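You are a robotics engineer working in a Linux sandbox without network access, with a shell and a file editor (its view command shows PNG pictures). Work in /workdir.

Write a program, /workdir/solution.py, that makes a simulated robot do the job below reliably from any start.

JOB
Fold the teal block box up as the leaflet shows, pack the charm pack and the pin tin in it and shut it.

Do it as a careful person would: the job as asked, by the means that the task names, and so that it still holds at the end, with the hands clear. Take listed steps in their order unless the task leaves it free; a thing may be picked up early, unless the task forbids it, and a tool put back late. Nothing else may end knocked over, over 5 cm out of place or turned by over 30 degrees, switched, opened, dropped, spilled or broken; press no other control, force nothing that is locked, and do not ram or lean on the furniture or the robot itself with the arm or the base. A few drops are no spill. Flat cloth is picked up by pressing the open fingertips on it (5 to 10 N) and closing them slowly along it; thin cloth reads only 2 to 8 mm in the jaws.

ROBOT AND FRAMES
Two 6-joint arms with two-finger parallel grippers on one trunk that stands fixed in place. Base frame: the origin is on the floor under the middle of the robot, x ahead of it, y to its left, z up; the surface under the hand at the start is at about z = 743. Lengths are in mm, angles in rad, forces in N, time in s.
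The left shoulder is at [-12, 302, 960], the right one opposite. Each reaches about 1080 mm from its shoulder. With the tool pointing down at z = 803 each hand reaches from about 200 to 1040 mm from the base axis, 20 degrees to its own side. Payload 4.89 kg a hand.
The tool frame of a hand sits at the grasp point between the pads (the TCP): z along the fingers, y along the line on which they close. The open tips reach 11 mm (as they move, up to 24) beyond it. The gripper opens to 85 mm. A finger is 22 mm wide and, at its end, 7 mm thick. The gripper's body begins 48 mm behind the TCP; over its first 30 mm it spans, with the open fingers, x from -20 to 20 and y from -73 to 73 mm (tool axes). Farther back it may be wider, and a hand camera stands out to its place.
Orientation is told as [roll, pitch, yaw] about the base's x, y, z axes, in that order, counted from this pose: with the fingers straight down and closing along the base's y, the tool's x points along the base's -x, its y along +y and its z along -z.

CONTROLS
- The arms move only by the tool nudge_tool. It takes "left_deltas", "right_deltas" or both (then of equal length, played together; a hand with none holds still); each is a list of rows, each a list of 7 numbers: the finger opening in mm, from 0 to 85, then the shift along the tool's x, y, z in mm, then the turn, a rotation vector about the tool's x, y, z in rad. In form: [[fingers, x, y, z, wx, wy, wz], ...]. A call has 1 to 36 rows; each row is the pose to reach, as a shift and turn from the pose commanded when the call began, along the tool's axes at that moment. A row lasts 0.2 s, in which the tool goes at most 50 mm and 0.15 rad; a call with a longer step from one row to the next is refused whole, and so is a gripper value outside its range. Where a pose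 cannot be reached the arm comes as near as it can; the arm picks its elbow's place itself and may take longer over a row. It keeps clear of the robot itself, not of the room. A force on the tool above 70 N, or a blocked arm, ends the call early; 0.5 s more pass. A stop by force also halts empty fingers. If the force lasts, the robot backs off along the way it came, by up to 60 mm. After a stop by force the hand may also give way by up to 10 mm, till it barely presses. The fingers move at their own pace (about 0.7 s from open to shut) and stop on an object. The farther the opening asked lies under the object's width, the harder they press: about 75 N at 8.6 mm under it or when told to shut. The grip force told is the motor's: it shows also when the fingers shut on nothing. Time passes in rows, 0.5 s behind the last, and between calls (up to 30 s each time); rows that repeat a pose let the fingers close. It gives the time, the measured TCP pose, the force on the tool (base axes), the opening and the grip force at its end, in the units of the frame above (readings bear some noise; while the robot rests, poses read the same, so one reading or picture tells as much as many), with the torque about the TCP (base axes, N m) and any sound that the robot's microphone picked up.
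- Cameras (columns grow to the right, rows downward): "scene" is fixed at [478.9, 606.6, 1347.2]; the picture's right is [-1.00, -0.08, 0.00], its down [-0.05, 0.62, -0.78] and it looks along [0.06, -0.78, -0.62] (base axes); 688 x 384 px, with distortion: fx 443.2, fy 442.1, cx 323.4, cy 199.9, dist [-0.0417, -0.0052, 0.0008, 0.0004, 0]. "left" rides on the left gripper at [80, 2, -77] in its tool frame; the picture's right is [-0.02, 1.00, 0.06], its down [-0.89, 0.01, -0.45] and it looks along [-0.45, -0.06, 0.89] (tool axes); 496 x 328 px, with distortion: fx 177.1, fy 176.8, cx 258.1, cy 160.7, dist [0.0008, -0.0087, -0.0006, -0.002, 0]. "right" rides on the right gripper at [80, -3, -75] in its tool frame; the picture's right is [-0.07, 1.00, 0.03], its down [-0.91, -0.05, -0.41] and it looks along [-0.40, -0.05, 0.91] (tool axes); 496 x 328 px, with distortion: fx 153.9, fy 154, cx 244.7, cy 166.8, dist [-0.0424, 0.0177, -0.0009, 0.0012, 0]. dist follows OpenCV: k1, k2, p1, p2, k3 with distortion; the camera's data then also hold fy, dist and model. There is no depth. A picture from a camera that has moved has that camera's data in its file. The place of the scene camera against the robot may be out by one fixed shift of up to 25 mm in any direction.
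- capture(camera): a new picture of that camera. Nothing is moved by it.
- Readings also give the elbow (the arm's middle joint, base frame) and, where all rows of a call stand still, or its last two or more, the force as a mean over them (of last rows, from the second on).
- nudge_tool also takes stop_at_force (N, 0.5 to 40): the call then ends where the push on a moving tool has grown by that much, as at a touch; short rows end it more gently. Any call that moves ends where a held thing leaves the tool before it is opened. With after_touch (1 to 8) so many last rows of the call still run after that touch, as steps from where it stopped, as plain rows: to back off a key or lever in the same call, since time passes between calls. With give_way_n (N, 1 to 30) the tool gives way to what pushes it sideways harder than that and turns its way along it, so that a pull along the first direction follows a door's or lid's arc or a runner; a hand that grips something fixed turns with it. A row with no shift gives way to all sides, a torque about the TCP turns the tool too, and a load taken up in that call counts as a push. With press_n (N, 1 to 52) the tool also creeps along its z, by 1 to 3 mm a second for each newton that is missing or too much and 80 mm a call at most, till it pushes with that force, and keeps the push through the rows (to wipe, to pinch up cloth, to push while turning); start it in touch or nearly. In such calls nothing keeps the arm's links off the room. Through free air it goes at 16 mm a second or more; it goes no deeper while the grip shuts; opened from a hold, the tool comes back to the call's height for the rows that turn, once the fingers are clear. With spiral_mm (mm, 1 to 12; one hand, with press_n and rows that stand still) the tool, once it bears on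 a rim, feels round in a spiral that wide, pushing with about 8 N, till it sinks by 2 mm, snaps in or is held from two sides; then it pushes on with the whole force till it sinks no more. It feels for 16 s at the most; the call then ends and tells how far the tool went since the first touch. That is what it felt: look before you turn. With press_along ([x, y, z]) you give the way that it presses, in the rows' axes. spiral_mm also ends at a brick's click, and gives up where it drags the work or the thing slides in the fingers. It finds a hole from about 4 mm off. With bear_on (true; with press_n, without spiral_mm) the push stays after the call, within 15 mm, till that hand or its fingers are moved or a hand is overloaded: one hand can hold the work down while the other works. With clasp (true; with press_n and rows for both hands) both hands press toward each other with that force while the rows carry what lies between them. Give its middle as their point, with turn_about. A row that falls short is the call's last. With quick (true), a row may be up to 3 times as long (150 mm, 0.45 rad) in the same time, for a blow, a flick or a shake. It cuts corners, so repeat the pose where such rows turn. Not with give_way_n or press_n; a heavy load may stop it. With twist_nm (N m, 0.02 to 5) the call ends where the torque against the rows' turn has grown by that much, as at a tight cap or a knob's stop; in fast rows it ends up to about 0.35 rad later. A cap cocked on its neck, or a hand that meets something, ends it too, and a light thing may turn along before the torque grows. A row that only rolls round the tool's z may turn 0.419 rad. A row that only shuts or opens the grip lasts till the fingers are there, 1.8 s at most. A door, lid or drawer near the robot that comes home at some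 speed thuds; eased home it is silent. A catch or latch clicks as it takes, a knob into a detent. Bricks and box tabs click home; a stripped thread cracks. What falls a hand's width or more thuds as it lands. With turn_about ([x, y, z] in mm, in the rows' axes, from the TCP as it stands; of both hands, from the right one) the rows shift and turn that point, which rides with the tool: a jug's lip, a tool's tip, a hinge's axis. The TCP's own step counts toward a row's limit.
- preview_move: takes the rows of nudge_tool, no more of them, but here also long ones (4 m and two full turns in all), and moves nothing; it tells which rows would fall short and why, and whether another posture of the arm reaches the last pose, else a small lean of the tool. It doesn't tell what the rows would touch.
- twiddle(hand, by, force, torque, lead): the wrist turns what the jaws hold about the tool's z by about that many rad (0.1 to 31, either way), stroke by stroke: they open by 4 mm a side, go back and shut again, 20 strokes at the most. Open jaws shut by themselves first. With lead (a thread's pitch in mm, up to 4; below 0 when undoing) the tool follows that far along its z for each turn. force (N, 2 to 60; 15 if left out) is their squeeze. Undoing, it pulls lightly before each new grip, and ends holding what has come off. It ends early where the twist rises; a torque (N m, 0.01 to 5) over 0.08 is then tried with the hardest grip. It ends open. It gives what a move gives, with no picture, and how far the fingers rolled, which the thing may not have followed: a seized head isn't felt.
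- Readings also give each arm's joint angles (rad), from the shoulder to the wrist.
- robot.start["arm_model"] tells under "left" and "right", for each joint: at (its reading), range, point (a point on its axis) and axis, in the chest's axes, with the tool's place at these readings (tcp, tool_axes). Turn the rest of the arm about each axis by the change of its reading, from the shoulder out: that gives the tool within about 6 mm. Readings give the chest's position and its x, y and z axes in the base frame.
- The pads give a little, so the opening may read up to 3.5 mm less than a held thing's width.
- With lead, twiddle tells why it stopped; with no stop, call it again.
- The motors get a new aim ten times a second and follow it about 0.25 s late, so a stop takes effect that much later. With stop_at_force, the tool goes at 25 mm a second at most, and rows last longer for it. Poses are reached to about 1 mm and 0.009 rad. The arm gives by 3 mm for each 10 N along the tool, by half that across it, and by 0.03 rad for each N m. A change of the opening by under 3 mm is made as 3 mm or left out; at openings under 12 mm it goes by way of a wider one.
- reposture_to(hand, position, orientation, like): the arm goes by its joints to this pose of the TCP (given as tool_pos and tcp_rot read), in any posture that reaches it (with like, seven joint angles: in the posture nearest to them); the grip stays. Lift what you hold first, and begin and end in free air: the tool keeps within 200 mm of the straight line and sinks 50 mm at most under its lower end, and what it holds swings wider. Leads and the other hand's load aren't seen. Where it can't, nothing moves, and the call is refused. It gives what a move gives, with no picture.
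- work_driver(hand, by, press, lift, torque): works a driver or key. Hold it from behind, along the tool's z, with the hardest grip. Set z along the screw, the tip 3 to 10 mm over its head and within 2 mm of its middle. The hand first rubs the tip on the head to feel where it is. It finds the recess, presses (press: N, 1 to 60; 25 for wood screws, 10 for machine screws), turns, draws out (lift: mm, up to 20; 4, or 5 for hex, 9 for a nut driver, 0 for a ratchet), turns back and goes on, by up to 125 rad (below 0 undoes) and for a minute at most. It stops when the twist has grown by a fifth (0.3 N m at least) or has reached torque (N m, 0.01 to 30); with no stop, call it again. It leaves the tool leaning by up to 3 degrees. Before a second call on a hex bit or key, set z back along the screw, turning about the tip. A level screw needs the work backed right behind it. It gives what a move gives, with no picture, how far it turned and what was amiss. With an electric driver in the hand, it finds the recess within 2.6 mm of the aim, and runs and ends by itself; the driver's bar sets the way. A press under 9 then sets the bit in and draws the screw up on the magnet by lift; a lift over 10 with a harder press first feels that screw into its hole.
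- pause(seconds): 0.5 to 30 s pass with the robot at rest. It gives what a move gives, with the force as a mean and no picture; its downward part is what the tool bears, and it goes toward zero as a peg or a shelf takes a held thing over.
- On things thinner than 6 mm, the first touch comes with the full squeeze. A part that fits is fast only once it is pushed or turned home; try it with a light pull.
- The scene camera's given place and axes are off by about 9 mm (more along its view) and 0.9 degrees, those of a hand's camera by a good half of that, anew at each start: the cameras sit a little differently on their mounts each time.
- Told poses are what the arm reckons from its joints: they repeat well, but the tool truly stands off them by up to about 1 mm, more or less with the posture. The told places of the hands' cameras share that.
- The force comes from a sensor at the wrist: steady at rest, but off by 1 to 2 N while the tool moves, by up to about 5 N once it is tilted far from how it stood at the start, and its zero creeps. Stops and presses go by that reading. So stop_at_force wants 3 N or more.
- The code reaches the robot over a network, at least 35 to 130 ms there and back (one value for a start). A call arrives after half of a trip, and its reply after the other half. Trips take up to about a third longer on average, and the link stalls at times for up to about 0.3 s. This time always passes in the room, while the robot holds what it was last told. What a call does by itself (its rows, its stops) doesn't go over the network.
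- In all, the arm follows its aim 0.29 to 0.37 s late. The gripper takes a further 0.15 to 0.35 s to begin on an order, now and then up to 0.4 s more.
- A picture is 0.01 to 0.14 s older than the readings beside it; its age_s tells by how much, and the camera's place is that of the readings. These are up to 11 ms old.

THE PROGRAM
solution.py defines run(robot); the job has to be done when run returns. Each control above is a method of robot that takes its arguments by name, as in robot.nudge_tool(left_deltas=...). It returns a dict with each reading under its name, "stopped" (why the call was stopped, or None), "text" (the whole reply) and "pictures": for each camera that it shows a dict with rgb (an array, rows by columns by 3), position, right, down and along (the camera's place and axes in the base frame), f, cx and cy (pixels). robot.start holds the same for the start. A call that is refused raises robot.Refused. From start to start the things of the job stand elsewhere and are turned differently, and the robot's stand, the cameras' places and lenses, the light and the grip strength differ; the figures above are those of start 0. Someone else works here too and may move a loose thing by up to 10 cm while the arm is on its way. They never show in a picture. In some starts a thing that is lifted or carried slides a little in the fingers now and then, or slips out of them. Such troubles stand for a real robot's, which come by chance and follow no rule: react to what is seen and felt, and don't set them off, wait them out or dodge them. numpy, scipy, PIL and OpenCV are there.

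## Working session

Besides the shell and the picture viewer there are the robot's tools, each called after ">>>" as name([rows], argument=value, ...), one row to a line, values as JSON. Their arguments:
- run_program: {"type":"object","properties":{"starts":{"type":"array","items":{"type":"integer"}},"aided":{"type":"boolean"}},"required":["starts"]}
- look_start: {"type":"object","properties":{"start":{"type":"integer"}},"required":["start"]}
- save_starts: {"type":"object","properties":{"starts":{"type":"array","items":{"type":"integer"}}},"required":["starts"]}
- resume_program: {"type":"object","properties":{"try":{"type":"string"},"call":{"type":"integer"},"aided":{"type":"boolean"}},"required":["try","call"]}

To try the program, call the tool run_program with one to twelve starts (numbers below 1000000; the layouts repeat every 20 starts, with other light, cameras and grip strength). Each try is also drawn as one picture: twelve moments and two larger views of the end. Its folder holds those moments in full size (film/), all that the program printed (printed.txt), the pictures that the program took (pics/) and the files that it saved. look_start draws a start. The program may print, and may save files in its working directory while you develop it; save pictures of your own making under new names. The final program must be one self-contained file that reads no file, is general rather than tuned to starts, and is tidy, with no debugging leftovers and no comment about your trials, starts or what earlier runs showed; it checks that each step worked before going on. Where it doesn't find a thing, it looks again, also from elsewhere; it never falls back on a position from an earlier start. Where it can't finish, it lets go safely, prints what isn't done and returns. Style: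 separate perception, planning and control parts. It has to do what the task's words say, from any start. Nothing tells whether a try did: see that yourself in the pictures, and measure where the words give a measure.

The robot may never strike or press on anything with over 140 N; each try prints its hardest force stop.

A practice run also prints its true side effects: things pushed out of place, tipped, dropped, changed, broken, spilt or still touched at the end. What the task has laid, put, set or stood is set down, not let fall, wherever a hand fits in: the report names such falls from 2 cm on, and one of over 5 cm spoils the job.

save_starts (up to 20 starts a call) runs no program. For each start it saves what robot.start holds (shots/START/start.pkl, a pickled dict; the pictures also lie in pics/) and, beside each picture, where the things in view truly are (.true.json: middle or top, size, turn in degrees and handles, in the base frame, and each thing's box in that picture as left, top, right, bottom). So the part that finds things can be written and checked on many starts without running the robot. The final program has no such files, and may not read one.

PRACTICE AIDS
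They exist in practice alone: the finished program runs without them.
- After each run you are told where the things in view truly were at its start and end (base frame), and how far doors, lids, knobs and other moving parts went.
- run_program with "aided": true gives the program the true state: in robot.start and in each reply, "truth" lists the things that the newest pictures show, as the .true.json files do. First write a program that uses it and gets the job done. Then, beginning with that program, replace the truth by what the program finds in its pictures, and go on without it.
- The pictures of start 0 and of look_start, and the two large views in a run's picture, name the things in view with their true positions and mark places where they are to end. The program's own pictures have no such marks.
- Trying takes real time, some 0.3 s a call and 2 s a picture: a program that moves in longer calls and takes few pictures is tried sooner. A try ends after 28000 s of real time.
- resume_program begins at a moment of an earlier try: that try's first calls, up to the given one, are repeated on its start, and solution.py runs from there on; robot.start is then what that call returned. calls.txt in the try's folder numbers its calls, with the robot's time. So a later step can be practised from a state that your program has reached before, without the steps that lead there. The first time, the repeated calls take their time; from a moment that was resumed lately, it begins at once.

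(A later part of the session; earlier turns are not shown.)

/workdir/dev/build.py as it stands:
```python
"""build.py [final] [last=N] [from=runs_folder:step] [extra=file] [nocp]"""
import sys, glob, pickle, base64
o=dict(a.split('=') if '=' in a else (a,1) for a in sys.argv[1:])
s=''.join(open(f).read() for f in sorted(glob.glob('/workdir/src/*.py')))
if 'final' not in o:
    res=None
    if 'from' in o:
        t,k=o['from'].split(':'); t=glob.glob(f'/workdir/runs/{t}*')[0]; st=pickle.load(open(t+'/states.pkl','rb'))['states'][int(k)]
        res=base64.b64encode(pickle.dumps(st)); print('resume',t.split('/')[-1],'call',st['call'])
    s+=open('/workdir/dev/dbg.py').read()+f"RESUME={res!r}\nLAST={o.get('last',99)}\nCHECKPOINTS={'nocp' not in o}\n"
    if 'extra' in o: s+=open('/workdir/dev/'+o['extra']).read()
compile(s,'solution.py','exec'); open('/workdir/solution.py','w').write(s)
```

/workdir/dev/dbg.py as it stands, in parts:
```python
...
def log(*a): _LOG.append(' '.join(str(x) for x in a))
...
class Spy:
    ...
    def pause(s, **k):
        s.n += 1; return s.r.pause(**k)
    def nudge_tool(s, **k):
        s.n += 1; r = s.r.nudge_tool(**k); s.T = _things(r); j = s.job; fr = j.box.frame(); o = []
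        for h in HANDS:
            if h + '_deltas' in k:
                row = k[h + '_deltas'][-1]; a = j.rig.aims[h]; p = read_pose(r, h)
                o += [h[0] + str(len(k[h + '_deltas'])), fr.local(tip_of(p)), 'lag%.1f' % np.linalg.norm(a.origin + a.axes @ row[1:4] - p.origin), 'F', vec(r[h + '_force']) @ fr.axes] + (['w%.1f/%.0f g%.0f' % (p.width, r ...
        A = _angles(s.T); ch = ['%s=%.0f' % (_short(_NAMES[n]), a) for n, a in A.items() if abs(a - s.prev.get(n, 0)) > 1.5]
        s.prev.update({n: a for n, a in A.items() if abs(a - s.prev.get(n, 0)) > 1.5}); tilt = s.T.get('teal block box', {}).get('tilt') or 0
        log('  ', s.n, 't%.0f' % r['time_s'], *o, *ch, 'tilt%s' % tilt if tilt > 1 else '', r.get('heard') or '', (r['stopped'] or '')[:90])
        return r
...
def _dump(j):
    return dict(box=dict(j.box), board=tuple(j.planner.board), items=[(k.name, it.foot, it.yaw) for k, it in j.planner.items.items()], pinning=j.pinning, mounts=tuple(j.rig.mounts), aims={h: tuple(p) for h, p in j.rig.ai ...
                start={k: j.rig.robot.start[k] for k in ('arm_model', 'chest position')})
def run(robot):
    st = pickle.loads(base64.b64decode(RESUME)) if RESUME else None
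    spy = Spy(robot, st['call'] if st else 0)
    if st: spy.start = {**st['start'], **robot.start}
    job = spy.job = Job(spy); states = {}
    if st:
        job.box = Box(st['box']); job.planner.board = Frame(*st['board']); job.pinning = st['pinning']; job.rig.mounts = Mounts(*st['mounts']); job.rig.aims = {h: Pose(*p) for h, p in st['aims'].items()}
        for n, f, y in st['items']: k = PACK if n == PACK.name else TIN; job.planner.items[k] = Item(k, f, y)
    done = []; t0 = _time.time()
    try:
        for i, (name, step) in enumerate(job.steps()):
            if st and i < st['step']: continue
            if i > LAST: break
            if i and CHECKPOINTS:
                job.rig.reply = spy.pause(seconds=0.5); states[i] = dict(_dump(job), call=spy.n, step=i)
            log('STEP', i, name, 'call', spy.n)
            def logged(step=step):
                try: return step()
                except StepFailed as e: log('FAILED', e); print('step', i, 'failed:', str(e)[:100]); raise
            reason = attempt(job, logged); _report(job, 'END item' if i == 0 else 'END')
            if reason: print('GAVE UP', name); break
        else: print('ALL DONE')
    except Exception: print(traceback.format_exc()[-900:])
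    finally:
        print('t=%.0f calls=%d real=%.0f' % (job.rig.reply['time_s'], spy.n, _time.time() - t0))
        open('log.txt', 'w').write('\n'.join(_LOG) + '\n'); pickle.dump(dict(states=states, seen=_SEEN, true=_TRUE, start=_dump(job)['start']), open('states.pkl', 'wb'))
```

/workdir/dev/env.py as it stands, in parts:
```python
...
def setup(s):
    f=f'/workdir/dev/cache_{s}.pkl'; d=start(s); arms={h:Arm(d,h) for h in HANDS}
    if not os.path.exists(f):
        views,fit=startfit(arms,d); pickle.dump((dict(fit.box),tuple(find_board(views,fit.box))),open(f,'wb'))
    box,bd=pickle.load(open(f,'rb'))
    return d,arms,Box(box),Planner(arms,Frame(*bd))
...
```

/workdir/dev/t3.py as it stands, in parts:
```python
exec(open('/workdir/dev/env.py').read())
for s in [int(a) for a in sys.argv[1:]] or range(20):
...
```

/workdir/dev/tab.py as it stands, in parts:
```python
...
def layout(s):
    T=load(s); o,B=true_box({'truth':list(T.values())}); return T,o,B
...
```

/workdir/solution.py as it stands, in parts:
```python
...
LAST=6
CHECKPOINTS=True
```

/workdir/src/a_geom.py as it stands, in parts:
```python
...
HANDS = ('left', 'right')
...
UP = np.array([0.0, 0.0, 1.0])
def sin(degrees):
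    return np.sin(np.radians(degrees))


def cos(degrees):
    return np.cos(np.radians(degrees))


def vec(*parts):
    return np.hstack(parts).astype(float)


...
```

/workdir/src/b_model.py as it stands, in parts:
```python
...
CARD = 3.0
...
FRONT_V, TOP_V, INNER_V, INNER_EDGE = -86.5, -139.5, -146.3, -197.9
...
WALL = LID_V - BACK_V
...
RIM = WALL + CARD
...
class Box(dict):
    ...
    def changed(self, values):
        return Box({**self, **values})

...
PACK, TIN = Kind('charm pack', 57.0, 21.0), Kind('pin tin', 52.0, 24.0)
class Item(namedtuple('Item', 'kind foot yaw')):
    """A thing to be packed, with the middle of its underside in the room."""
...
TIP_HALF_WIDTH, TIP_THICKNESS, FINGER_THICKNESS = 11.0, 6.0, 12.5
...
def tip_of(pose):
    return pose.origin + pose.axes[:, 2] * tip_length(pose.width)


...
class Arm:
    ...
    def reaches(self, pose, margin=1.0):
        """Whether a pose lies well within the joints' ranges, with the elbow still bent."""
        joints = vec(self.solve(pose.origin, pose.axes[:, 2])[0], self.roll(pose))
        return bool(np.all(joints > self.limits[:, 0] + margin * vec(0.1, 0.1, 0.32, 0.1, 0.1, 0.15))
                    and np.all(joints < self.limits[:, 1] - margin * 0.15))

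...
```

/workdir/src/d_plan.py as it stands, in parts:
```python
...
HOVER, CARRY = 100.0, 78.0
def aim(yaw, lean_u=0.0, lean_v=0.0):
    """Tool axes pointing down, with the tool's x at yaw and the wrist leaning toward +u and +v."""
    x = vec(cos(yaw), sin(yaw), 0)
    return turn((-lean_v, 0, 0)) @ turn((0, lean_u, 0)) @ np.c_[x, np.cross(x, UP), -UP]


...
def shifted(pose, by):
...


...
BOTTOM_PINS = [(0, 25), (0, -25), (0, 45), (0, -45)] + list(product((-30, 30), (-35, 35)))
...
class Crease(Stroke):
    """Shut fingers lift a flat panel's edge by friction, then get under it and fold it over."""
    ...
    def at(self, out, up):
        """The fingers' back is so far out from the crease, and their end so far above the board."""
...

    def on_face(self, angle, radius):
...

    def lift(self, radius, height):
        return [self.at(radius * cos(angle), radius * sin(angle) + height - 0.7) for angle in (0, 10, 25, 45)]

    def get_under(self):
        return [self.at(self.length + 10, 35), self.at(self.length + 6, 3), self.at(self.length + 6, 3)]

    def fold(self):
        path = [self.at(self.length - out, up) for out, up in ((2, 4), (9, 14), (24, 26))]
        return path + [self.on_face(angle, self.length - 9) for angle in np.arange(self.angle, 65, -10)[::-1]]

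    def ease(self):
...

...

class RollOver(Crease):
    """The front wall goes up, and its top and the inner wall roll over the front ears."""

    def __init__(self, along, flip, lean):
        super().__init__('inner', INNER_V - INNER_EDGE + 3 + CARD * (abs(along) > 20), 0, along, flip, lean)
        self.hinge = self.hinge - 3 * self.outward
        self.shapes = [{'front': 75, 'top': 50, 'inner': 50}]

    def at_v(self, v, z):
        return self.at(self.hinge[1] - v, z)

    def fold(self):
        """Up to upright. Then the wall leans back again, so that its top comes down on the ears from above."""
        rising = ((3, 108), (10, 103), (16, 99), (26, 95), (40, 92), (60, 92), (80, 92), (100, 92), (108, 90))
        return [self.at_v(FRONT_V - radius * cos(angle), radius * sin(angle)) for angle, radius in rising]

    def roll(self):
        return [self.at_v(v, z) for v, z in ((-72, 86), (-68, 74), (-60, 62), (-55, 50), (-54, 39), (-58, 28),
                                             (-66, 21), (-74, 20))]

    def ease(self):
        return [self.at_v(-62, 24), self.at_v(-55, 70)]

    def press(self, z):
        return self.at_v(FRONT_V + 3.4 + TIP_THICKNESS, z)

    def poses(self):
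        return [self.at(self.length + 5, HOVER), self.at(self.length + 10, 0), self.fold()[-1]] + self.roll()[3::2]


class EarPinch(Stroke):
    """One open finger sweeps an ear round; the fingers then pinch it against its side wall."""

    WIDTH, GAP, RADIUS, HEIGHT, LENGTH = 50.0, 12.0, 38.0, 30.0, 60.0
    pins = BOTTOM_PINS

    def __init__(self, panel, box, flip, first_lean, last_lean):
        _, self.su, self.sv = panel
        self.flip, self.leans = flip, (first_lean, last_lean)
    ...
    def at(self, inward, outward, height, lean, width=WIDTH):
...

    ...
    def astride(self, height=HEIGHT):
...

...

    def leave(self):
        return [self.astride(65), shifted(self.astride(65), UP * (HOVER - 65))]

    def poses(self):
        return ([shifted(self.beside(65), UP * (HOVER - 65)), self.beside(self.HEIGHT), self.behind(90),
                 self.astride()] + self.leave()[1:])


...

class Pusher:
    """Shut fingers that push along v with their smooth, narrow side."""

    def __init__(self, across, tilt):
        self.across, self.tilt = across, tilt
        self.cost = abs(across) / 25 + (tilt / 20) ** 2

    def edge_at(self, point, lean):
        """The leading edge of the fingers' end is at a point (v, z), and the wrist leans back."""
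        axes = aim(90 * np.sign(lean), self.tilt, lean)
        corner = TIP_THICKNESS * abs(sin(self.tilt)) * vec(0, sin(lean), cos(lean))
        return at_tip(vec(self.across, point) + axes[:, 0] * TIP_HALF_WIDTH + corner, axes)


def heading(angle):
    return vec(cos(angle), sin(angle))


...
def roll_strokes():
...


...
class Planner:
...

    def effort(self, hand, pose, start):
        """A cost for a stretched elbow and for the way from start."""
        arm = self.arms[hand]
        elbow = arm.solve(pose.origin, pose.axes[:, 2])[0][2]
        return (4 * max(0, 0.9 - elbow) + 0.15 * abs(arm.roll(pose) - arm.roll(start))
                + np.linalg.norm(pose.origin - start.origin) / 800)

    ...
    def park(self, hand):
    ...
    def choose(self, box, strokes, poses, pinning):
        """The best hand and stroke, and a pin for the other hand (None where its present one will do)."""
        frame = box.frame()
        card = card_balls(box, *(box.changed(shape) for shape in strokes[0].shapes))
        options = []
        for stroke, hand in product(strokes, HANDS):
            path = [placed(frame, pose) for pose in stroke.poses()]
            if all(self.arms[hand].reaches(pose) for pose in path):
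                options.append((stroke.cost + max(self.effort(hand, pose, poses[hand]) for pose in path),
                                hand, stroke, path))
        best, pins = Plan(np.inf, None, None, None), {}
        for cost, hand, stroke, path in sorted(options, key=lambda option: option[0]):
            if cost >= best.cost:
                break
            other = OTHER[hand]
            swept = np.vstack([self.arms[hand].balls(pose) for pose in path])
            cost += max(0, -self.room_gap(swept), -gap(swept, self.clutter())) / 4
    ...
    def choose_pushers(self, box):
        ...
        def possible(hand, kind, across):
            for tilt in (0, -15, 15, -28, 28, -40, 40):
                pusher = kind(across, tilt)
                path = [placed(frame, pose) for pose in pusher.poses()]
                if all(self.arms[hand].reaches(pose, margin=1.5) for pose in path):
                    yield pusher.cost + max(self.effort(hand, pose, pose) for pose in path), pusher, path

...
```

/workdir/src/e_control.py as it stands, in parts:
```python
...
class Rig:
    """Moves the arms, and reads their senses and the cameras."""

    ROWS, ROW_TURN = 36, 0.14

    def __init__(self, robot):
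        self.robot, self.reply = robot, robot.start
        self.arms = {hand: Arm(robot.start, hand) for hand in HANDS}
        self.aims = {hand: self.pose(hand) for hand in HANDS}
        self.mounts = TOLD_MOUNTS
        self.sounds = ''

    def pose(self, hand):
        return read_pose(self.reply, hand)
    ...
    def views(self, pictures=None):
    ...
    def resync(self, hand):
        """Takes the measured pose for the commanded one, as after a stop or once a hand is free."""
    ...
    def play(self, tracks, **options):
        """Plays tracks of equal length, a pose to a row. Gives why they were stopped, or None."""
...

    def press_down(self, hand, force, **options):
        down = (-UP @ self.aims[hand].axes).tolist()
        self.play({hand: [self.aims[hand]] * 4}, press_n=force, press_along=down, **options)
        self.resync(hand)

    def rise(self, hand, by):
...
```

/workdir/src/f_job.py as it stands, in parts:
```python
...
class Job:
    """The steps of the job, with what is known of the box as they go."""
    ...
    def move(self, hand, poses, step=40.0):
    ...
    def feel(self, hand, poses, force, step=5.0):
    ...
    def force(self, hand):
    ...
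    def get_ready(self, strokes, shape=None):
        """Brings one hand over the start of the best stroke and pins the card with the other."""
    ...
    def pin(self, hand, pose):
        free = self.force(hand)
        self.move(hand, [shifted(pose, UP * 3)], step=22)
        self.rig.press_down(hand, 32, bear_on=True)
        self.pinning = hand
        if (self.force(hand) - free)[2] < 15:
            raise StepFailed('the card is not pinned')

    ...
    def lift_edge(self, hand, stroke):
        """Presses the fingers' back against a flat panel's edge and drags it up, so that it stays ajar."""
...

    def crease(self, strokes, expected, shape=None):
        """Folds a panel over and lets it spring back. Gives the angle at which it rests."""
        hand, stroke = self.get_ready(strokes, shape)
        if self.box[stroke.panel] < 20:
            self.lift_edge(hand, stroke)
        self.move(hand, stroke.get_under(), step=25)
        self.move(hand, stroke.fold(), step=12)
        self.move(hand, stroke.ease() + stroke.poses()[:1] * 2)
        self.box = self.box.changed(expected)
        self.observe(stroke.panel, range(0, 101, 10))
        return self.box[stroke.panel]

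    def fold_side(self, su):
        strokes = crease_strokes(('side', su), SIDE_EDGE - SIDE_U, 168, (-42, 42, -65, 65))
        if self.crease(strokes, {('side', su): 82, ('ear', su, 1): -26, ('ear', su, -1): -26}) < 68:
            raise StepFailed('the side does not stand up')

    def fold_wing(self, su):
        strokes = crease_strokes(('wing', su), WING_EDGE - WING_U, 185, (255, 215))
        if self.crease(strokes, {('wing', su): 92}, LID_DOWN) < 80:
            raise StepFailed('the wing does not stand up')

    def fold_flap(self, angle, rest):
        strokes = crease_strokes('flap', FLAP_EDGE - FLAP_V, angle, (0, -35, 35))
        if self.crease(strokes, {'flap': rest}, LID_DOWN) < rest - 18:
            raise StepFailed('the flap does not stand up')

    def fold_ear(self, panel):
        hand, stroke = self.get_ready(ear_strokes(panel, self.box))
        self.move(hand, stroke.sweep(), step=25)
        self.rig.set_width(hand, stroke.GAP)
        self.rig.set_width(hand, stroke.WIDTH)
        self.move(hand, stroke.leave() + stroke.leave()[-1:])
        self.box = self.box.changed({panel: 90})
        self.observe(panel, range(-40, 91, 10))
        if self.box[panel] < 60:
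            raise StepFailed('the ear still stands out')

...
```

```bash
cd /workdir && tail -n +9 runs/035_start2/log.txt | cut -c1-150
```

```text
STEP 1 fold up the left side call 16
   17 t27 l14 [ -0.3  45.3 106.4] lag0.5 F [ 0.8  0.2 -0.2] r14 [-147.2  -65.1   99.1] lag1.3 F [ 0.   0.3 -0.7]   
   match 0.99 cpu 0.2
   OBS 20 err [ 0.9 -0.1 -1.1] -0.2
   21 t30 l5 [-0.3 45.4  8.6] lag0.9 F [1.2 0.3 0.5]   
   22 t31 l4 [ 0.  45.4  4.3] lag5.0 F [-5.9  3.  29.9]   
   23 t33 r5 [-149.1  -65.7    3.1] lag2.1 F [ 0.1 -0.1 -0.4]   
   24 t34 r8 [-148.6  -65.7    0.4] lag3.7 F [ 0.2  0.3 -0.7]   stopped in row 7 (right hand): the force on the tool changed by as much as was asked; 
   25 t36 r3 [-140.7  -64.5   -0.1] lag2.3 F [-5.7 -1.8  2.8]   
   26 t37 r1 [-139.5  -64.8    0. ] lag4.2 F [-13.   -0.4   4.5]   
   27 t38 r3 [-121.9  -64.8   33.4] lag0.8 F [-0.8 -0.  -1. ]   
   28 t39 r1 [-151.8  -65.5   34.8] lag0.9 F [ 0.3  0.4 -1.1]   
   29 t40 r3 [-147.7  -65.     3.4] lag0.8 F [-0.  -0.1 -0.4]   
   30 t42 r8 [-147.5  -64.3    0.3] lag3.4 F [ 0.   0.4 -0.5]   stopped in row 7 (right hand): the force on the tool changed by as much as was asked; 
   31 t44 r3 [-139.4  -65.7    0.2] lag1.5 F [-2.   0.2  2. ]   
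   32 t45 r1 [-138.3  -65.6    0.1] lag3.5 F [-9.9 -0.9  3.6]   
   33 t46 r1 [-137.9  -65.6    0.1] lag4.4 F [-12.6  -2.1   4.5]   
   34 t47 r3 [-120.   -66.    31.8] lag1.1 F [-0.6 -0.1 -0.6]   
   35 t48 r1 [-151.5  -65.4   34.8] lag0.7 F [ 0.5  0.6 -0.6]   
   36 t49 r3 [-147.1  -65.9    3.7] lag1.1 F [-0.5  0.4 -0.7]   
   37 t51 r8 [-147.9  -65.3    0.5] lag3.6 F [-0.2  0.  -0.2]   stopped in row 7 (right hand): the force on the tool changed by as much as was asked; 
   38 t52 r3 [-137.8  -65.4   -0.1] lag0.4 F [-1.8 -0.3  1.8]   
   39 t53 r1 [-136.9  -65.4    0.3] lag2.1 F [-8.8 -1.1  3. ]   
   40 t54 r1 [-136.5  -65.4    0.3] lag3.7 F [-13.1  -3.2   5. ]   
   41 t55 r3 [-124.   -65.4   31.9] lag4.3 F [-15.1  -1.8   5. ] ls=38   
   42 t56 r1 [-150.4  -65.9   34.3] lag1.3 F [ 0.2  0.4 -0.5] ls=14   
   43 t58 r4 [-146.6  -65.4    2.6] lag0.8 F [ 0.1  0.7 -0.7]   
   44 t62 r17 [-45.9 -65.   21.8] lag9.7 F [-13.8  -1.1  22.6] ls=150 lbe=-36 lfe=-36   
   45 t65 r13 [-145.4  -64.7   99.5] lag1.0 F [-0.1 -0.1 -0.9] ls=80 lbe=-26 lfe=-26   
   match 0.97 cpu 0.2
   OBS 48 err [ 0.8 -1.1 -1.1] 0.0 lfe -22/-26
END err [ 0.8 -1.1 -1.1] 0.0 lfe -22/-26
STEP 2 fold up the right side call 49
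   50 t71 r9 [147.4 -65.5  99.2] lag1.5 F [-0.3  0.5 -0.2]   
   51 t73 r5 [148.1 -65.8   3.2] lag1.5 F [ 0.   0.1 -0.3]   
   52 t75 r8 [148.5 -66.4   0.1] lag3.6 F [0.9 0.6 0.6]   stopped in row 8 (right hand): the force on the tool changed by as much as was asked; the 
   53 t76 r3 [139.4 -65.3  -0.1] lag1.2 F [ 5.4 -0.9  0.5]   
   54 t77 r1 [138.4 -65.3   0.7] lag3.6 F [10.5  0.9 -0.3]   
   55 t78 r3 [124.4 -65.5  34.8] lag3.8 F [11.  -0.1  3.1] rs=42   
   56 t80 r1 [150.6 -64.6  35.4] lag0.8 F [-0.6  0.2 -0.8] rs=16   
   57 t81 r4 [147.2 -64.4   3.2] lag0.6 F [0. 0. 0.]   
   58 t85 r17 [ 48.6 -64.9  24.6] lag13.0 F [ 5.4 -0.3 20.3] rs=147 rbe=-27 rfe=-27   
   59 t88 r13 [145.5 -64.5  99.8] lag0.8 F [-0.3  0.5 -0.7] rs=76 rbe=-16 rfe=-16   
   match 0.94 cpu 0.2
   OBS 62 err [ 0.2  0.3 -1.1] -0.2 rs 82/76 rbe -26/-16 rfe -26/-16
END err [ 0.2  0.3 -1.1] -0.2 rs 82/76 rbe -26/-16 rfe -26/-16
STEP 3 fold in the left back ear call 63
   64 t92 l4 [-3.2 45.2 97.6] lag14.7 F [ 1.2 -0.2 -0.4]   
   65 t95 l10 [-166.   126.3   87.9] lag0.3 F [ 0.6 -0.4 -0.6] w49.9/50 g0 r10 [ -0.4 -25.6 106.3] lag0.7 F [-0.1  0.  -0.8]   
   match 0.94 cpu 0.2
   OBS 68 err [ 0.  -0.3 -1.1] -0.1
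   69 t98 r5 [ -0.2 -26.2   9.5] lag1.2 F [-0.1 -0.3 -0.8]   
   70 t99 r4 [ -0.5 -25.1   5.8] lag3.7 F [-8.6 -1.9 30.3]   
   71 t103 l12 [-82.2  54.4  31.6] lag0.4 F [1.1 0.9 0.1] w49.9/50 g0 lbe=146   
   72 t105 l1 [-81.   54.1  28.2] lag0.6 F [-0.  -1.  -1.5] w12.4/12 g1 lbe=167   
   73 t106 l1 [-81.7  54.8  31.6] lag0.8 F [ 0.8  0.5 -0.4] w49.9/50 g0 lbe=145   
   74 t107 l3 [-88.1  54.4 101. ] lag0.5 F [ 1.  -0.  -0.9] w49.9/50 g0 lbe=89   
   match 0.92 cpu 0.2
   OBS 77 err [ 0.1 -1.4 -1.1] 0.1
END err [ 0.1 -1.4 -1.1] 0.1
STEP 4 fold in the right back ear call 78
   79 t111 l8 [156.7 126.6  88.5] lag0.6 F [-0.1 -0.8 -0.3] w49.9/50 g0   
   80 t114 l12 [83.4 54.3 32.3] lag0.9 F [0.3 0.9 0.1] w49.9/50 g0 rbe=145   
   81 t120 l1 [82.5 54.2 28.9] lag0.5 F [ 1.4 -0.4  0.5] w12.4/12 g1 rs=79 rbe=167   
   82 t122 l1 [83.5 54.5 31.8] lag0.8 F [ 0.3  0.8 -0.7] w50.5/50 g0 rs=75 rbe=144   
   83 t123 l3 [ 89.4  54.5 101.6] lag0.5 F [ 0.6 -0.2 -0.6] w50.5/50 g0 rbe=98   
   match 0.85 cpu 0.2
   OBS 86 err [-0.5 -1.9 -1.1] -0.0 rbe 90/98
END err [-0.5 -1.9 -1.1] -0.0 rbe 90/98
STEP 5 fold in the left front ear call 87
   88 t126 r4 [ -0.6 -24.9  99.2] lag14.6 F [-0.3  0.2 -1.5]   
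   89 t128 l6 [  0.2  25.2 105.6] lag0.9 F [1.  0.2 0. ] r6 [-167.4 -126.5   86.1] lag0.5 F [ 0.2  1.2 -0.4] w49.9/50 g0   
   match 0.92 cpu 0.2
   OBS 92 err [ 0.2 -0.9 -1.1] -0.1 rbe 92/98
   93 t131 l5 [-0.  24.5  9.1] lag0.6 F [ 1.4 -0.3  0.9]   
   94 t133 l4 [ 0.1 24.5  5.6] lag3.8 F [-7.2  3.1 31.9]   
   95 t137 r12 [-82.9 -54.4  31.6] lag0.5 F [-0.3 -0.4  0.4] w49.9/50 g0 lfe=146   
   96 t138 r1 [-82.3 -54.6  28.2] lag0.7 F [-0.3  1.8 -0.6] w12.4/12 g1 ls=78 lfe=167   
   97 t140 r1 [-82.9 -54.6  31.4] lag0.8 F [0.2 0.4 0.5] w50.5/50 g1 lfe=144   
   98 t141 r3 [-89.6 -54.9 100.9] lag1.0 F [ 0.3  0.4 -1.1] w49.9/50 g0 ls=72 lfe=89   
   match 0.98 cpu 0.2
   OBS 101 err [ 0.  -1.1 -1.1] -0.2 rbe 92/98
END err [ 0.  -1.1 -1.1] -0.2 rbe 92/98
STEP 6 fold in the right front ear call 102
   103 t146 r8 [ 172.7 -126.5   79. ] lag0.5 F [-0.2  0.9 -0.6] w49.9/50 g0   
   104 t149 r13 [ 85.3 -54.4  31.3] lag0.5 F [-0.8 -0.9 -0.6] w49.9/50 g0 rs=77 rfe=146   
   105 t150 r1 [ 84.4 -54.   28.6] lag0.3 F [0.2 0.1 0. ] w12.4/12 g1 rs=76 rfe=167   
   106 t152 r1 [ 85.1 -54.   31.2] lag0.5 F [-0.7 -0.7 -0.4] w50.5/50 g1 rs=74 rfe=144   
   107 t153 r3 [ 93.9 -54.5 100.4] lag0.6 F [-0.5  0.3 -0.6] w50.5/50 g0 rs=68 rfe=88   
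   match 0.96 cpu 0.2
   OBS 110 err [-0.5 -1.  -1.1] -0.2 rbe 92/97
END err [-0.5 -1.  -1.1] -0.2 rbe 92/97
```

```bash
cd /workdir && python3 - <<'E'
p='dev/dbg.py'; s=open(p).read()
s=s.replace('''            if i > LAST: break
            if i and CHECKPOINTS:
                job.rig.reply = spy.pause(seconds=0.5); states[i] = dict(_dump(job), call=spy.n, step=i)
''','''            if i and CHECKPOINTS:
                job.rig.reply = spy.pause(seconds=0.5); states[i] = dict(_dump(job), call=spy.n, step=i)
            if i > LAST: break
''').replace("(r['stopped'] or '')[:90]","(r['stopped'] or '').replace('the force on the tool changed by as much as was asked', 'FELT;').split(';')[0][11:90]")
open(p,'w').write(s)
p='src/d_plan.py'; s=open(p).read()
s=s.replace("for angle in (0, 10, 25, 45)]","for angle in (0, 28, 46)]")
open(p,'w').write(s)
p='src/e_control.py'; s=open(p).read()
s=s.replace('''    def press_down(self, hand, force, **options):
        down = (-UP @ self.aims[hand].axes).tolist()
        self.play({hand: [self.aims[hand]] * 4}, press_n=force, press_along=down, **options)
        self.resync(hand)
''','''    def press_down(self, hand, force, shift=0.0, **options):
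        down = (-UP @ self.aims[hand].axes).tolist()
        self.play({hand: [shifted(self.aims[hand], shift)] * 4}, press_n=force, press_along=down, **options)
        self.resync(hand)

    def bear_down(self, hand, force):
        """Presses straight down and stays so. Gives the force that the hand has taken up."""
        free = self.force(hand)
        self.press_down(hand, force, bear_on=True)
        self.press_down(hand, force, (self.force(hand) - free) * (self.GIVE, self.GIVE, 0), bear_on=True)
        return (self.force(hand) - free)[2]
''').replace("    ROWS, ROW_TURN = 36, 0.14\n","    ROWS, ROW_TURN = 36, 0.14\n    GIVE = 0.3    # mm for each newton from the side\n")
open(p,'w').write(s)
p='src/f_job.py'; s=open(p).read()
s=s.replace('''        free = self.force(hand)
        self.move(hand, [shifted(pose, UP * 3)], step=22)
        self.rig.press_down(hand, 32, bear_on=True)
        self.pinning = hand
        if (self.force(hand) - free)[2] < 15:''','''        self.move(hand, [shifted(pose, UP * 3)], step=22)
        self.pinning = hand
        if self.rig.bear_down(hand, 36) < 18:''')
open(p,'w').write(s)
E
cat > dev/x1.py <<'E'
def _roll(self):
    hand, stroke = self.get_ready(roll_strokes())
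    self.lift_edge(hand, stroke); self.rig.views()
    self.move(hand, stroke.get_under(), step=25)
    for p in stroke.fold(): self.move(hand, [p], step=14)
    self.rig.views()
    for p in stroke.roll():
        if self.feel(hand, [p], 25): break
    self.rig.views()
Job.roll_front_wall = _roll
E
python3 dev/build.py last=7 from=035:6 extra=x1.py
```

```text
resume 035_start2 call 102
```

>>> resume_program(try="035_start2", call=102, aided=true)

```text
start 2: the program ran to its end; ended at 200 s after 52 calls; force stops 0; side effects: kit is still touched; kit right front ear is still touched; picture: runs/036_start2/film.png
truly, at the start (base frame, mm): teal block box middle [627.0, 39.0, 746.0], turned 6.0 degrees; charm pack middle [602.0, -243.0, 754.0], turned -57.0 degrees; teal block box inside top [627.0, 41.0, 748.0], turned 6.0 degrees; pin tin middle [761.0, -264.0, 756.0], turned 27.0 degrees; teal block box left back ear middle [507.0, 139.0, 746.0], turned to 0.0 degrees (shut 90.0, open 0.0); teal block box back wall middle [614.0, 152.0, 746.0], turned to -0.0 degrees (shut 90.0, open 0.0); teal block box left side middle [520.0, 27.0, 746.0], turned to -0.0 degrees (shut 90.0, open 0.0); teal block box left lid wing middle [505.0, 252.0, 746.0], turned to 0.0 degrees (shut 90.0, open 0.0); teal block box lid middle [602.0, 259.0, 746.0], turned to 0.0 degrees (shut 90.0, open 0.0); purple-edged project board middle [629.0, 41.0, 740.0], turned -85.0 degrees; teal block box right back ear middle [722.0, 163.0, 746.0], turned to 0.0 degrees (shut 90.0, open 0.0); teal block box right lid wing middle [699.0, 274.0, 746.0], turned to 0.0 degrees (shut 90.0, open 0.0); teal block box right side middle [735.0, 52.0, 746.0], turned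 to -0.0 degrees (shut 90.0, open 0.0); teal block box left front ear middle [532.0, -84.0, 746.0], turned to -0.0 degrees (shut 90.0, open 0.0); teal block box lid flap middle [591.0, 362.0, 746.0], turned to 0.0 degrees (shut 90.0, open 0.0); teal block box front wall middle [640.0, -73.0, 746.0], turned to -0.0 degrees (shut 90.0, open 0.0)
truly, at the end (base frame, mm): teal block box middle [634.0, 40.0, 746.0], turned 7.0 degrees; charm pack middle [602.0, -243.0, 754.0], turned -57.0 degrees; teal block box inside top [634.0, 42.0, 748.0], turned 7.0 degrees; pin tin middle [762.0, -264.0, 756.0], turned 27.0 degrees; teal block box right front ear middle [709.0, -45.0, 781.0], turned to 69.9 degrees (shut 90.0, open 0.0); purple-edged project board middle [631.0, 41.0, 740.0], turned -85.0 degrees; teal block box left back ear middle [562.0, 116.0, 780.0], turned to 88.6 degrees (shut 90.0, open 0.0); teal block box back wall middle [620.0, 153.0, 746.0], turned to 0.3 degrees (shut 90.0, open 0.0); teal block box front wall middle [647.0, -72.0, 746.0], turned to 0.3 degrees (shut 90.0, open 0.0); teal block box right back ear middle [687.0, 127.0, 781.0], turned to 97.4 degrees (shut 90.0, open 0.0); teal block box wall top middle [651.0, -102.0, 746.0], turned to 0.3 degrees (shut 90.0, open 0.0); teal block box right side middle [724.0, 51.0, 771.0], turned to 69.6 degrees (shut 90.0, open 0.0); teal block box left side middle [544.0, 30.0, 771.0], turned to 71.6 degrees (shut 90.0, open 0.0); teal block box inner wall middle [654.0, -128.0, 759.0], turned to 28.0 degrees (shut 90.0, open 0.0); teal block box left front ear middle [582.0, -50.0, 781.0], turned to 88.9 degrees (shut 90.0, open 0.0); teal block box lid middle [608.0, 260.0, 746.0], turned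 to -0.3 degrees (shut 90.0, open 0.0)
truly, parts that move: teal block box left back ear turns from 90 (shut) to 0 (open) degrees: 0 at the start, -35.8 to 167.1 on the way, 88.6 at the end; teal block box back wall turns from 90 (shut) to 0 (open) degrees: -0 at the start, -0 to 0.3 on the way, 0.3 at the end; teal block box left side turns from 90 (shut) to 0 (open) degrees: -0 at the start, -0 to 150.1 on the way, 71.6 at the end; teal block box left lid wing turns from 90 (shut) to 0 (open) degrees: 0 at the start, 0 to 0 on the way, -0 at the end; teal block box lid turns from 90 (shut) to 0 (open) degrees: 0 at the start, -0.3 to 0 on the way, -0.3 at the end; teal block box right back ear turns from 90 (shut) to 0 (open) degrees: 0 at the start, -26.9 to 167.3 on the way, 97.4 at the end; teal block box right lid wing turns from 90 (shut) to 0 (open) degrees: 0 at the start, 0 to 0 on the way, -0 at the end; teal block box right side turns from 90 (shut) to 0 (open) degrees: -0 at the start, -0 to 147.3 on the way, 69.6 at the end
t=200 calls=154 real=109
```

```bash
cd /workdir && sed -n '/STEP 7/,$p' $(ls -d runs/* | tail -1)/log.txt | cut -c1-170
```

```text
STEP 7 roll the front wall over and lock it call 112
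   113 t160 l4 [ 0.2 24.9 99.3] lag14.3 F [ 1.5 -0.2 -0.6]   
   114 t164 l14 [ -0.1  44.4 106.6] lag0.5 F [1.2 0.4 0.4] r14 [  45.9 -211.9   98.5] lag1.7 F [ 0.   1.1 -0.5]   
   match 0.92 cpu 0.2
   OBS 117 err [ 0.7 -0.2 -1.1] -0.3 rbe 92/97 rfe 91/88
   118 t166 l5 [-0.2 44.9  8.9] lag0.6 F [0.7 0.3 0.3]   
   119 t168 l4 [-0.3 44.7  5.8] lag3.7 F [-5.6  3.3 32.9]   
   120 t169 l4 [-0.3 44.6  5.9] lag1.9 F [-0.7  2.2 36.1]   
   121 t171 r5 [  44.9 -212.8    3.1] lag0.9 F [0.4 0.3 0.1]   
   122 t173 r8 [  45.  -212.9    0.3] lag3.3 F [1.7 0.3 1.2]   row 6 (right hand): FELT
   123 t174 r3 [  45.1 -206.4    0.2] lag2.5 F [-0.  -5.7  1.3]   
   124 t175 r1 [  45.2 -205.5    0.3] lag4.5 F [ -0.8 -11.8   1.9]   
   125 t176 r2 [  45.1 -189.    39.4] lag4.6 F [ -2.4 -11.5   6.8] wt=16 iw=29   
   126 t177 r1 [  45.  -216.6   34.8] lag0.5 F [ 0.5  1.  -0.1] wt=1 iw=10   
   130 t179 r4 [  45.1 -212.9    2.5] lag0.5 F [-0.   0.5 -0.4]   
   131 t180 r1 [  45.4 -210.     8.2] lag9.5 F [ -4.2 -26.2   6.9] iw=15   
   132 t180 r1 [  45.8 -203.5   22.5] lag10.2 F [ -3.8 -25.   11.6] wt=6 iw=26   
   133 t181 r1 [  46.  -194.    34.1] lag9.1 F [ -4.5 -18.2  14.4] wt=9 iw=39   
   134 t182 r2 [  46.  -180.    44.1] lag3.3 F [-0.6 -5.8  6. ] iw=56   
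   135 t184 r2 [  45.7 -163.7   59.3] lag0.9 F [ 2.1 -2.  -0.2] fw=10 wt=13 iw=60   
   136 t185 r3 [  45.5 -138.2   79.1] lag0.9 F [ 0.2  0.1 -0.6] fw=0 wt=0 iw=28   
   137 t186 r3 [  45.7 -108.3   89.9] lag1.1 F [-0.8  0.2 -0.8]   
   138 t188 r3 [ 44.7 -75.9  90. ] lag1.0 F [ 0.1 -0.1 -0.7]   
   139 t188 r1 [ 45.9 -64.8  85.1] lag1.1 F [-0.1  0.6 -0.4]   
   143 t190 r3 [ 45.6 -77.9  85.2] lag1.0 F [ 0.1  0.7 -0.7]   
   144 t191 r3 [ 45.2 -73.7  73.7] lag0.6 F [-0.3  0.9 -0.3]   
   145 t192 r3 [ 45.7 -66.1  61.9] lag0.7 F [-0.2  0.1 -0.1]   
   146 t194 r3 [ 45.  -60.9  49.6] lag0.5 F [ 0.   0.4 -0.1]   
   147 t195 r3 [ 45.6 -60.3  38.8] lag0.7 F [ 0.1  0.6 -0.2]   
   148 t196 r3 [ 45.3 -63.8  26.8] lag1.3 F [-0.3  0.9 -0.2]   
   149 t198 r3 [ 45.2 -71.9  20.8] lag0.4 F [-0.4  0.7  0.2] rfe=79   
   150 t199 r2 [ 46.  -80.2  19.9] lag1.1 F [ 0.1  0.8 -0.3] rfe=70   
END err [-0.1 -0.5 -1.1] -0.5 iw 0/28 rbe 92/97 rfe 91/70
```

```bash
cd /workdir
python3 - <<'E'
p='/workdir/src/d_plan.py'; s=open(p).read()
a=s.index('class RollOver'); b=s.index('class EarPinch')
s=s[:a]+s[b:]
s=s.replace('''        path = [self.at(self.length - out, up) for out, up in ((2, 4), (9, 14), (24, 26))]
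        return path + [self.on_face(angle, self.length - 9) for angle in np.arange(self.angle, 65, -10)[::-1]]
''','''        """The edge rides on the fingers' back till the panel's face meets their end."""
        path = [self.at(self.length * cos(angle) + 4, max(3, self.length * sin(angle) - 13)) for angle in (20, 38, 56)]
        return path + [self.on_face(angle, self.length - 9) for angle in np.arange(self.angle, 70, -10)[::-1]]
''')
s=s.replace("return [self.at(self.length + 10, 35), self.at(self.length + 6, 3), self.at(self.length + 6, 3)]","return [self.at(self.length + 11, 35), self.at(self.length + 10, 3), self.at(self.length + 10, 3)]")
s=s.replace('''    def edge_at(self, point, lean):
        """The leading edge of the fingers' end is at a point (v, z), and the wrist leans back."""
        axes = aim(90 * np.sign(lean), self.tilt, lean)''','''    def edge_at(self, point, lean):
        """The leading edge of the fingers' end is at a point (v, z), and the wrist leans toward +v."""
        axes = aim(90 * np.sign(self.LEAN), self.tilt, lean)''')
s=s.replace('''def heading(angle):''','''class RollOver(Pusher):
    """The front wall goes up, and its top and the inner wall roll over the front ears."""

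    LEAN = -25.0
    pins = BOTTOM_PINS
    shapes = [{'front': 75, 'top': 50, 'inner': 50}]

    def __init__(self, across, flip, tilt):
        super().__init__(across, tilt)
        self.opener = Crease('inner', INNER_V - INNER_EDGE + CARD * (abs(across) > 20), 0, across, flip, tilt)

    def get_under(self):
        return [self.edge_at((INNER_EDGE - 12, z), -12) for z in (35, 6, 6)]

    def raising(self):
        path = [self.edge_at((INNER_EDGE + 3, 7), -14), self.edge_at((INNER_EDGE + 11, 14), self.LEAN)]
        return path + [self.edge_at(vec(FRONT_V, CARD / 2) + radius * heading(180 - angle), self.LEAN)
                       for angle, radius in ((15, 96), (27, 93), (42, 91), (60, 91), (80, 91), (100, 91))]

    def rolling(self):
        path = [self.edge_at(vec(FRONT_V, WALL + CARD / 2) + 42 * heading(angle), lean)
                for angle, lean in ((55, -20), (30, -12), (8, 0))]
        return path + [self.edge_at(point, 0) for point in ((-46, 48), (-52, 34), (-56, 22))]

    def over_top(self, z):
        return self.edge_at((FRONT_V + 4 + TIP_HALF_WIDTH, z), 0)

    def leave(self):
        return [self.edge_at((-48, 24), 0), self.edge_at((-48, RIM + 18), 0), self.over_top(RIM + 18)]

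    def poses(self):
        return self.opener.poses()[:2] + self.get_under()[:2] + self.raising()[1::3] + self.rolling()[2::3]


def heading(angle):''')
s=s.replace("class Pusher:","class Pusher(Stroke):")
s=s.replace('''    def leave(self):
        return [self.astride(65), shifted(self.astride(65), UP * (HOVER - 65))]
''','''    def leave(self):
        """The ear drags its side outward as it springs back; the outer finger then stands the side up again."""
        upright = self.at(WALL * sin(98 - self.side_angle) + self.WIDTH / 2, -29, 42, self.leans[1])
        return [self.astride(65), self.astride(65), self.astride(42), upright, self.astride(42), self.astride(65),
                shifted(self.astride(65), UP * (HOVER - 65))]
''').replace("self.astride()] + self.leave()[1:])","self.astride()] + self.leave()[3::3])")
s=s.replace('''            if all(self.arms[hand].reaches(pose) for pose in path):
                options.append((stroke.cost''','''            if self.follows(hand, path):
                options.append((stroke.cost''').replace("if all(self.arms[hand].reaches(pose, margin=1.5) for pose in path):","if self.follows(hand, path, margin=1.5):")
s=s.replace('''    def effort(self, hand''','''    def follows(self, hand, path, margin=1.0):
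        """Whether an arm gets from pose to pose without running into a joint's stop."""
        arm = self.arms[hand]
        return (all(arm.reaches(pose, margin) for pose in path)
                and np.abs(np.diff([arm.roll(pose) for pose in path])).max() < np.pi)

    def effort(self, hand''')
open(p,'w').write(s)
p='/workdir/src/f_job.py'; s=open(p).read()
s=s.replace("def crease(self, strokes, expected, shape=None):","def crease(self, strokes, force, expected, shape=None):").replace('''        self.move(hand, stroke.ease() + stroke.poses()[:1] * 2)
''','''        if force:
            self.rig.press_down(hand, force)
        self.move(hand, stroke.ease() + stroke.poses()[:1] * 2)
        self.rig.resync(hand)
''').replace("self.crease(strokes, {('side', su): 82, ('ear', su, 1): -26, ('ear', su, -1): -26})","self.crease(strokes, 40, {('side', su): 85, ('ear', su, 1): -36, ('ear', su, -1): -36})").replace("self.crease(strokes, {('wing'","self.crease(strokes, 14, {('wing'").replace("self.crease(strokes, {'flap'","self.crease(strokes, 0, {'flap'")
s=s.replace("self.move(hand, stroke.leave() + stroke.leave()[-1:])","self.move(hand, stroke.leave() + stroke.leave()[-1:], step=20)")
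s=s.replace('''            self.lift_edge(hand, stroke)
        self.move(hand, stroke.get_under(), step=25)
        self.move(hand, stroke.fold(), step=14)
        self.rig.sounds = ''
        self.move(hand, stroke.roll(), step=8)
        self.move(hand, stroke.ease() + [stroke.press(RIM + 18), stroke.press(RIM + 5)], step=20)
''','''            self.lift_edge(hand, stroke.opener)
        self.move(hand, stroke.get_under(), step=25)
        self.move(hand, stroke.raising(), step=14)
        self.rig.sounds = ''
        self.move(hand, stroke.rolling(), step=8)
        self.move(hand, stroke.leave() + [stroke.over_top(RIM + 5)], step=20)
''')
open(p,'w').write(s)
E
cat > dev/x1.py <<'E'
def _roll(self):
    hand, stroke = self.get_ready(roll_strokes())
    self.lift_edge(hand, stroke.opener)
    self.move(hand, stroke.get_under(), step=25); self.rig.views()
    for p in stroke.raising(): self.move(hand, [p], step=14)
    self.rig.views()
    for p in stroke.rolling():
        if self.feel(hand, [p], 25): break
    self.rig.views()
    self.move(hand, stroke.leave() + [stroke.over_top(RIM + 5)], step=20)
    self.rig.press_down(hand, 28); self.rig.rise(hand, 60)
Job.roll_front_wall = _roll
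E
cat > dev/t4.py <<'E'
exec(open('/workdir/dev/env.py').read())
d,arms,box,P=setup(2); T,o,B=layout(2)
for k in (PACK,TIN): P.items[k]=Item(k,vec(T[k.name]['centre'][:2],box['z']),T[k.name]['yaw'] or 0)
box=box.changed({('side',1):80,('side',-1):80,**{('ear',a,b):90 for a in(1,-1) for b in(1,-1)}})
poses={h:P.park(h) for h in HANDS}
pl=P.choose(box,roll_strokes(),poses,None); print(pl.cost,pl.hand,pl.stroke.across,pl.stroke.tilt,tip_of(pl.pin),pl.pin.axes[:,2])
E
python3 dev/t4.py; python3 dev/build.py last=7 from=035:1 extra=x1.py
```

```text
2.546629053733239 right 0 0 [ 0.  25.   8.2] [ 0.  -0.5 -0.9]
resume 035_start2 call 16
```

>>> resume_program(try="035_start2", call=16, aided=true)

```text
start 2: the program ran to its end; ended at 224 s after 145 calls; force stops 0; side effects: kit is still touched; picture: runs/037_start2/film.png
truly, at the start (base frame, mm): teal block box middle [627.0, 39.0, 746.0], turned 6.0 degrees; charm pack middle [602.0, -243.0, 754.0], turned -57.0 degrees; teal block box inside top [627.0, 41.0, 748.0], turned 6.0 degrees; pin tin middle [761.0, -264.0, 756.0], turned 27.0 degrees; teal block box left back ear middle [507.0, 139.0, 746.0], turned to 0.0 degrees (shut 90.0, open 0.0); teal block box back wall middle [614.0, 152.0, 746.0], turned to -0.0 degrees (shut 90.0, open 0.0); teal block box left side middle [520.0, 27.0, 746.0], turned to -0.0 degrees (shut 90.0, open 0.0); teal block box left lid wing middle [505.0, 252.0, 746.0], turned to 0.0 degrees (shut 90.0, open 0.0); teal block box lid middle [602.0, 259.0, 746.0], turned to 0.0 degrees (shut 90.0, open 0.0); purple-edged project board middle [629.0, 41.0, 740.0], turned -85.0 degrees; teal block box right back ear middle [722.0, 163.0, 746.0],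 turned to 0.0 degrees (shut 90.0, open 0.0); teal block box right lid wing middle [699.0, 274.0, 746.0], turned to 0.0 degrees (shut 90.0, open 0.0); teal block box right side middle [735.0, 52.0, 746.0], turned to -0.0 degrees (shut 90.0, open 0.0); teal block box left front ear middle [532.0, -84.0, 746.0], turned to -0.0 degrees (shut 90.0, open 0.0); teal block box lid flap middle [591.0, 362.0, 746.0], turned to 0.0 degrees (shut 90.0, open 0.0); teal block box front wall middle [640.0, -73.0, 746.0], turned to -0.0 degrees (shut 90.0, open 0.0)
truly, at the end (base frame, mm): teal block box middle [629.0, 40.0, 746.0], turned 6.0 degrees; teal block box inside top [629.0, 42.0, 748.0], turned 6.0 degrees; pin tin middle [761.0, -264.0, 756.0], turned 27.0 degrees; purple-edged project board middle [630.0, 41.0, 740.0], turned -85.0 degrees; teal block box inner wall middle [641.0, -69.0, 809.0], turned to 31.6 degrees (shut 90.0, open 0.0); teal block box right back ear middle [673.0, 124.0, 773.0], turned to 97.7 degrees (shut 90.0, open 0.0); teal block box left back ear middle [568.0, 118.0, 773.0], turned to 88.6 degrees (shut 90.0, open 0.0); teal block box back wall middle [617.0, 152.0, 746.0], turned to 0.2 degrees (shut 90.0, open 0.0); teal block box left side middle [548.0, 31.0, 773.0], turned to 90.0 degrees (shut 90.0, open 0.0); teal block box right side middle [710.0, 49.0, 773.0], turned to 89.0 degrees (shut 90.0, open 0.0); teal block box wall top middle [643.0, -85.0, 785.0], turned to 53.4 degrees (shut 90.0, open 0.0); teal block box front wall middle [641.0, -66.0, 764.0], turned to 42.0 degrees (shut 90.0, open 0.0); teal block box lid middle [605.0, 260.0, 746.0], turned to -0.2 degrees (shut 90.0, open 0.0); teal block box left lid wing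 middle [508.0, 253.0, 746.0], turned to 0.0 degrees (shut 90.0, open 0.0); teal block box right lid wing middle [702.0, 274.0, 746.0], turned to -0.0 degrees (shut 90.0, open 0.0); teal block box lid flap middle [594.0, 363.0, 746.0], turned to 0.0 degrees (shut 90.0, open 0.0)
truly, parts that move: teal block box left back ear turns from 90 (shut) to 0 (open) degrees: 0 at the start, -78.8 to 167.3 on the way, 88.6 at the end; teal block box back wall turns from 90 (shut) to 0 (open) degrees: -0 at the start, -0 to 0.2 on the way, 0.2 at the end; teal block box left side turns from 90 (shut) to 0 (open) degrees: -0 at the start, -0 to 162.2 on the way, 90 at the end; teal block box left lid wing turns from 90 (shut) to 0 (open) degrees: 0 at the start, 0 to 0 on the way, 0 at the end; teal block box lid turns from 90 (shut) to 0 (open) degrees: 0 at the start, -0.2 to 0 on the way, -0.2 at the end; teal block box right back ear turns from 90 (shut) to 0 (open) degrees: 0 at the start, -78.9 to 168 on the way, 97.7 at the end; teal block box right lid wing turns from 90 (shut) to 0 (open) degrees: 0 at the start, 0 to 0 on the way, -0 at the end; teal block box right side turns from 90 (shut) to 0 (open) degrees: -0 at the start, -0 to 161.7 on the way, 89 at the end
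t=224 calls=161 real=378
```

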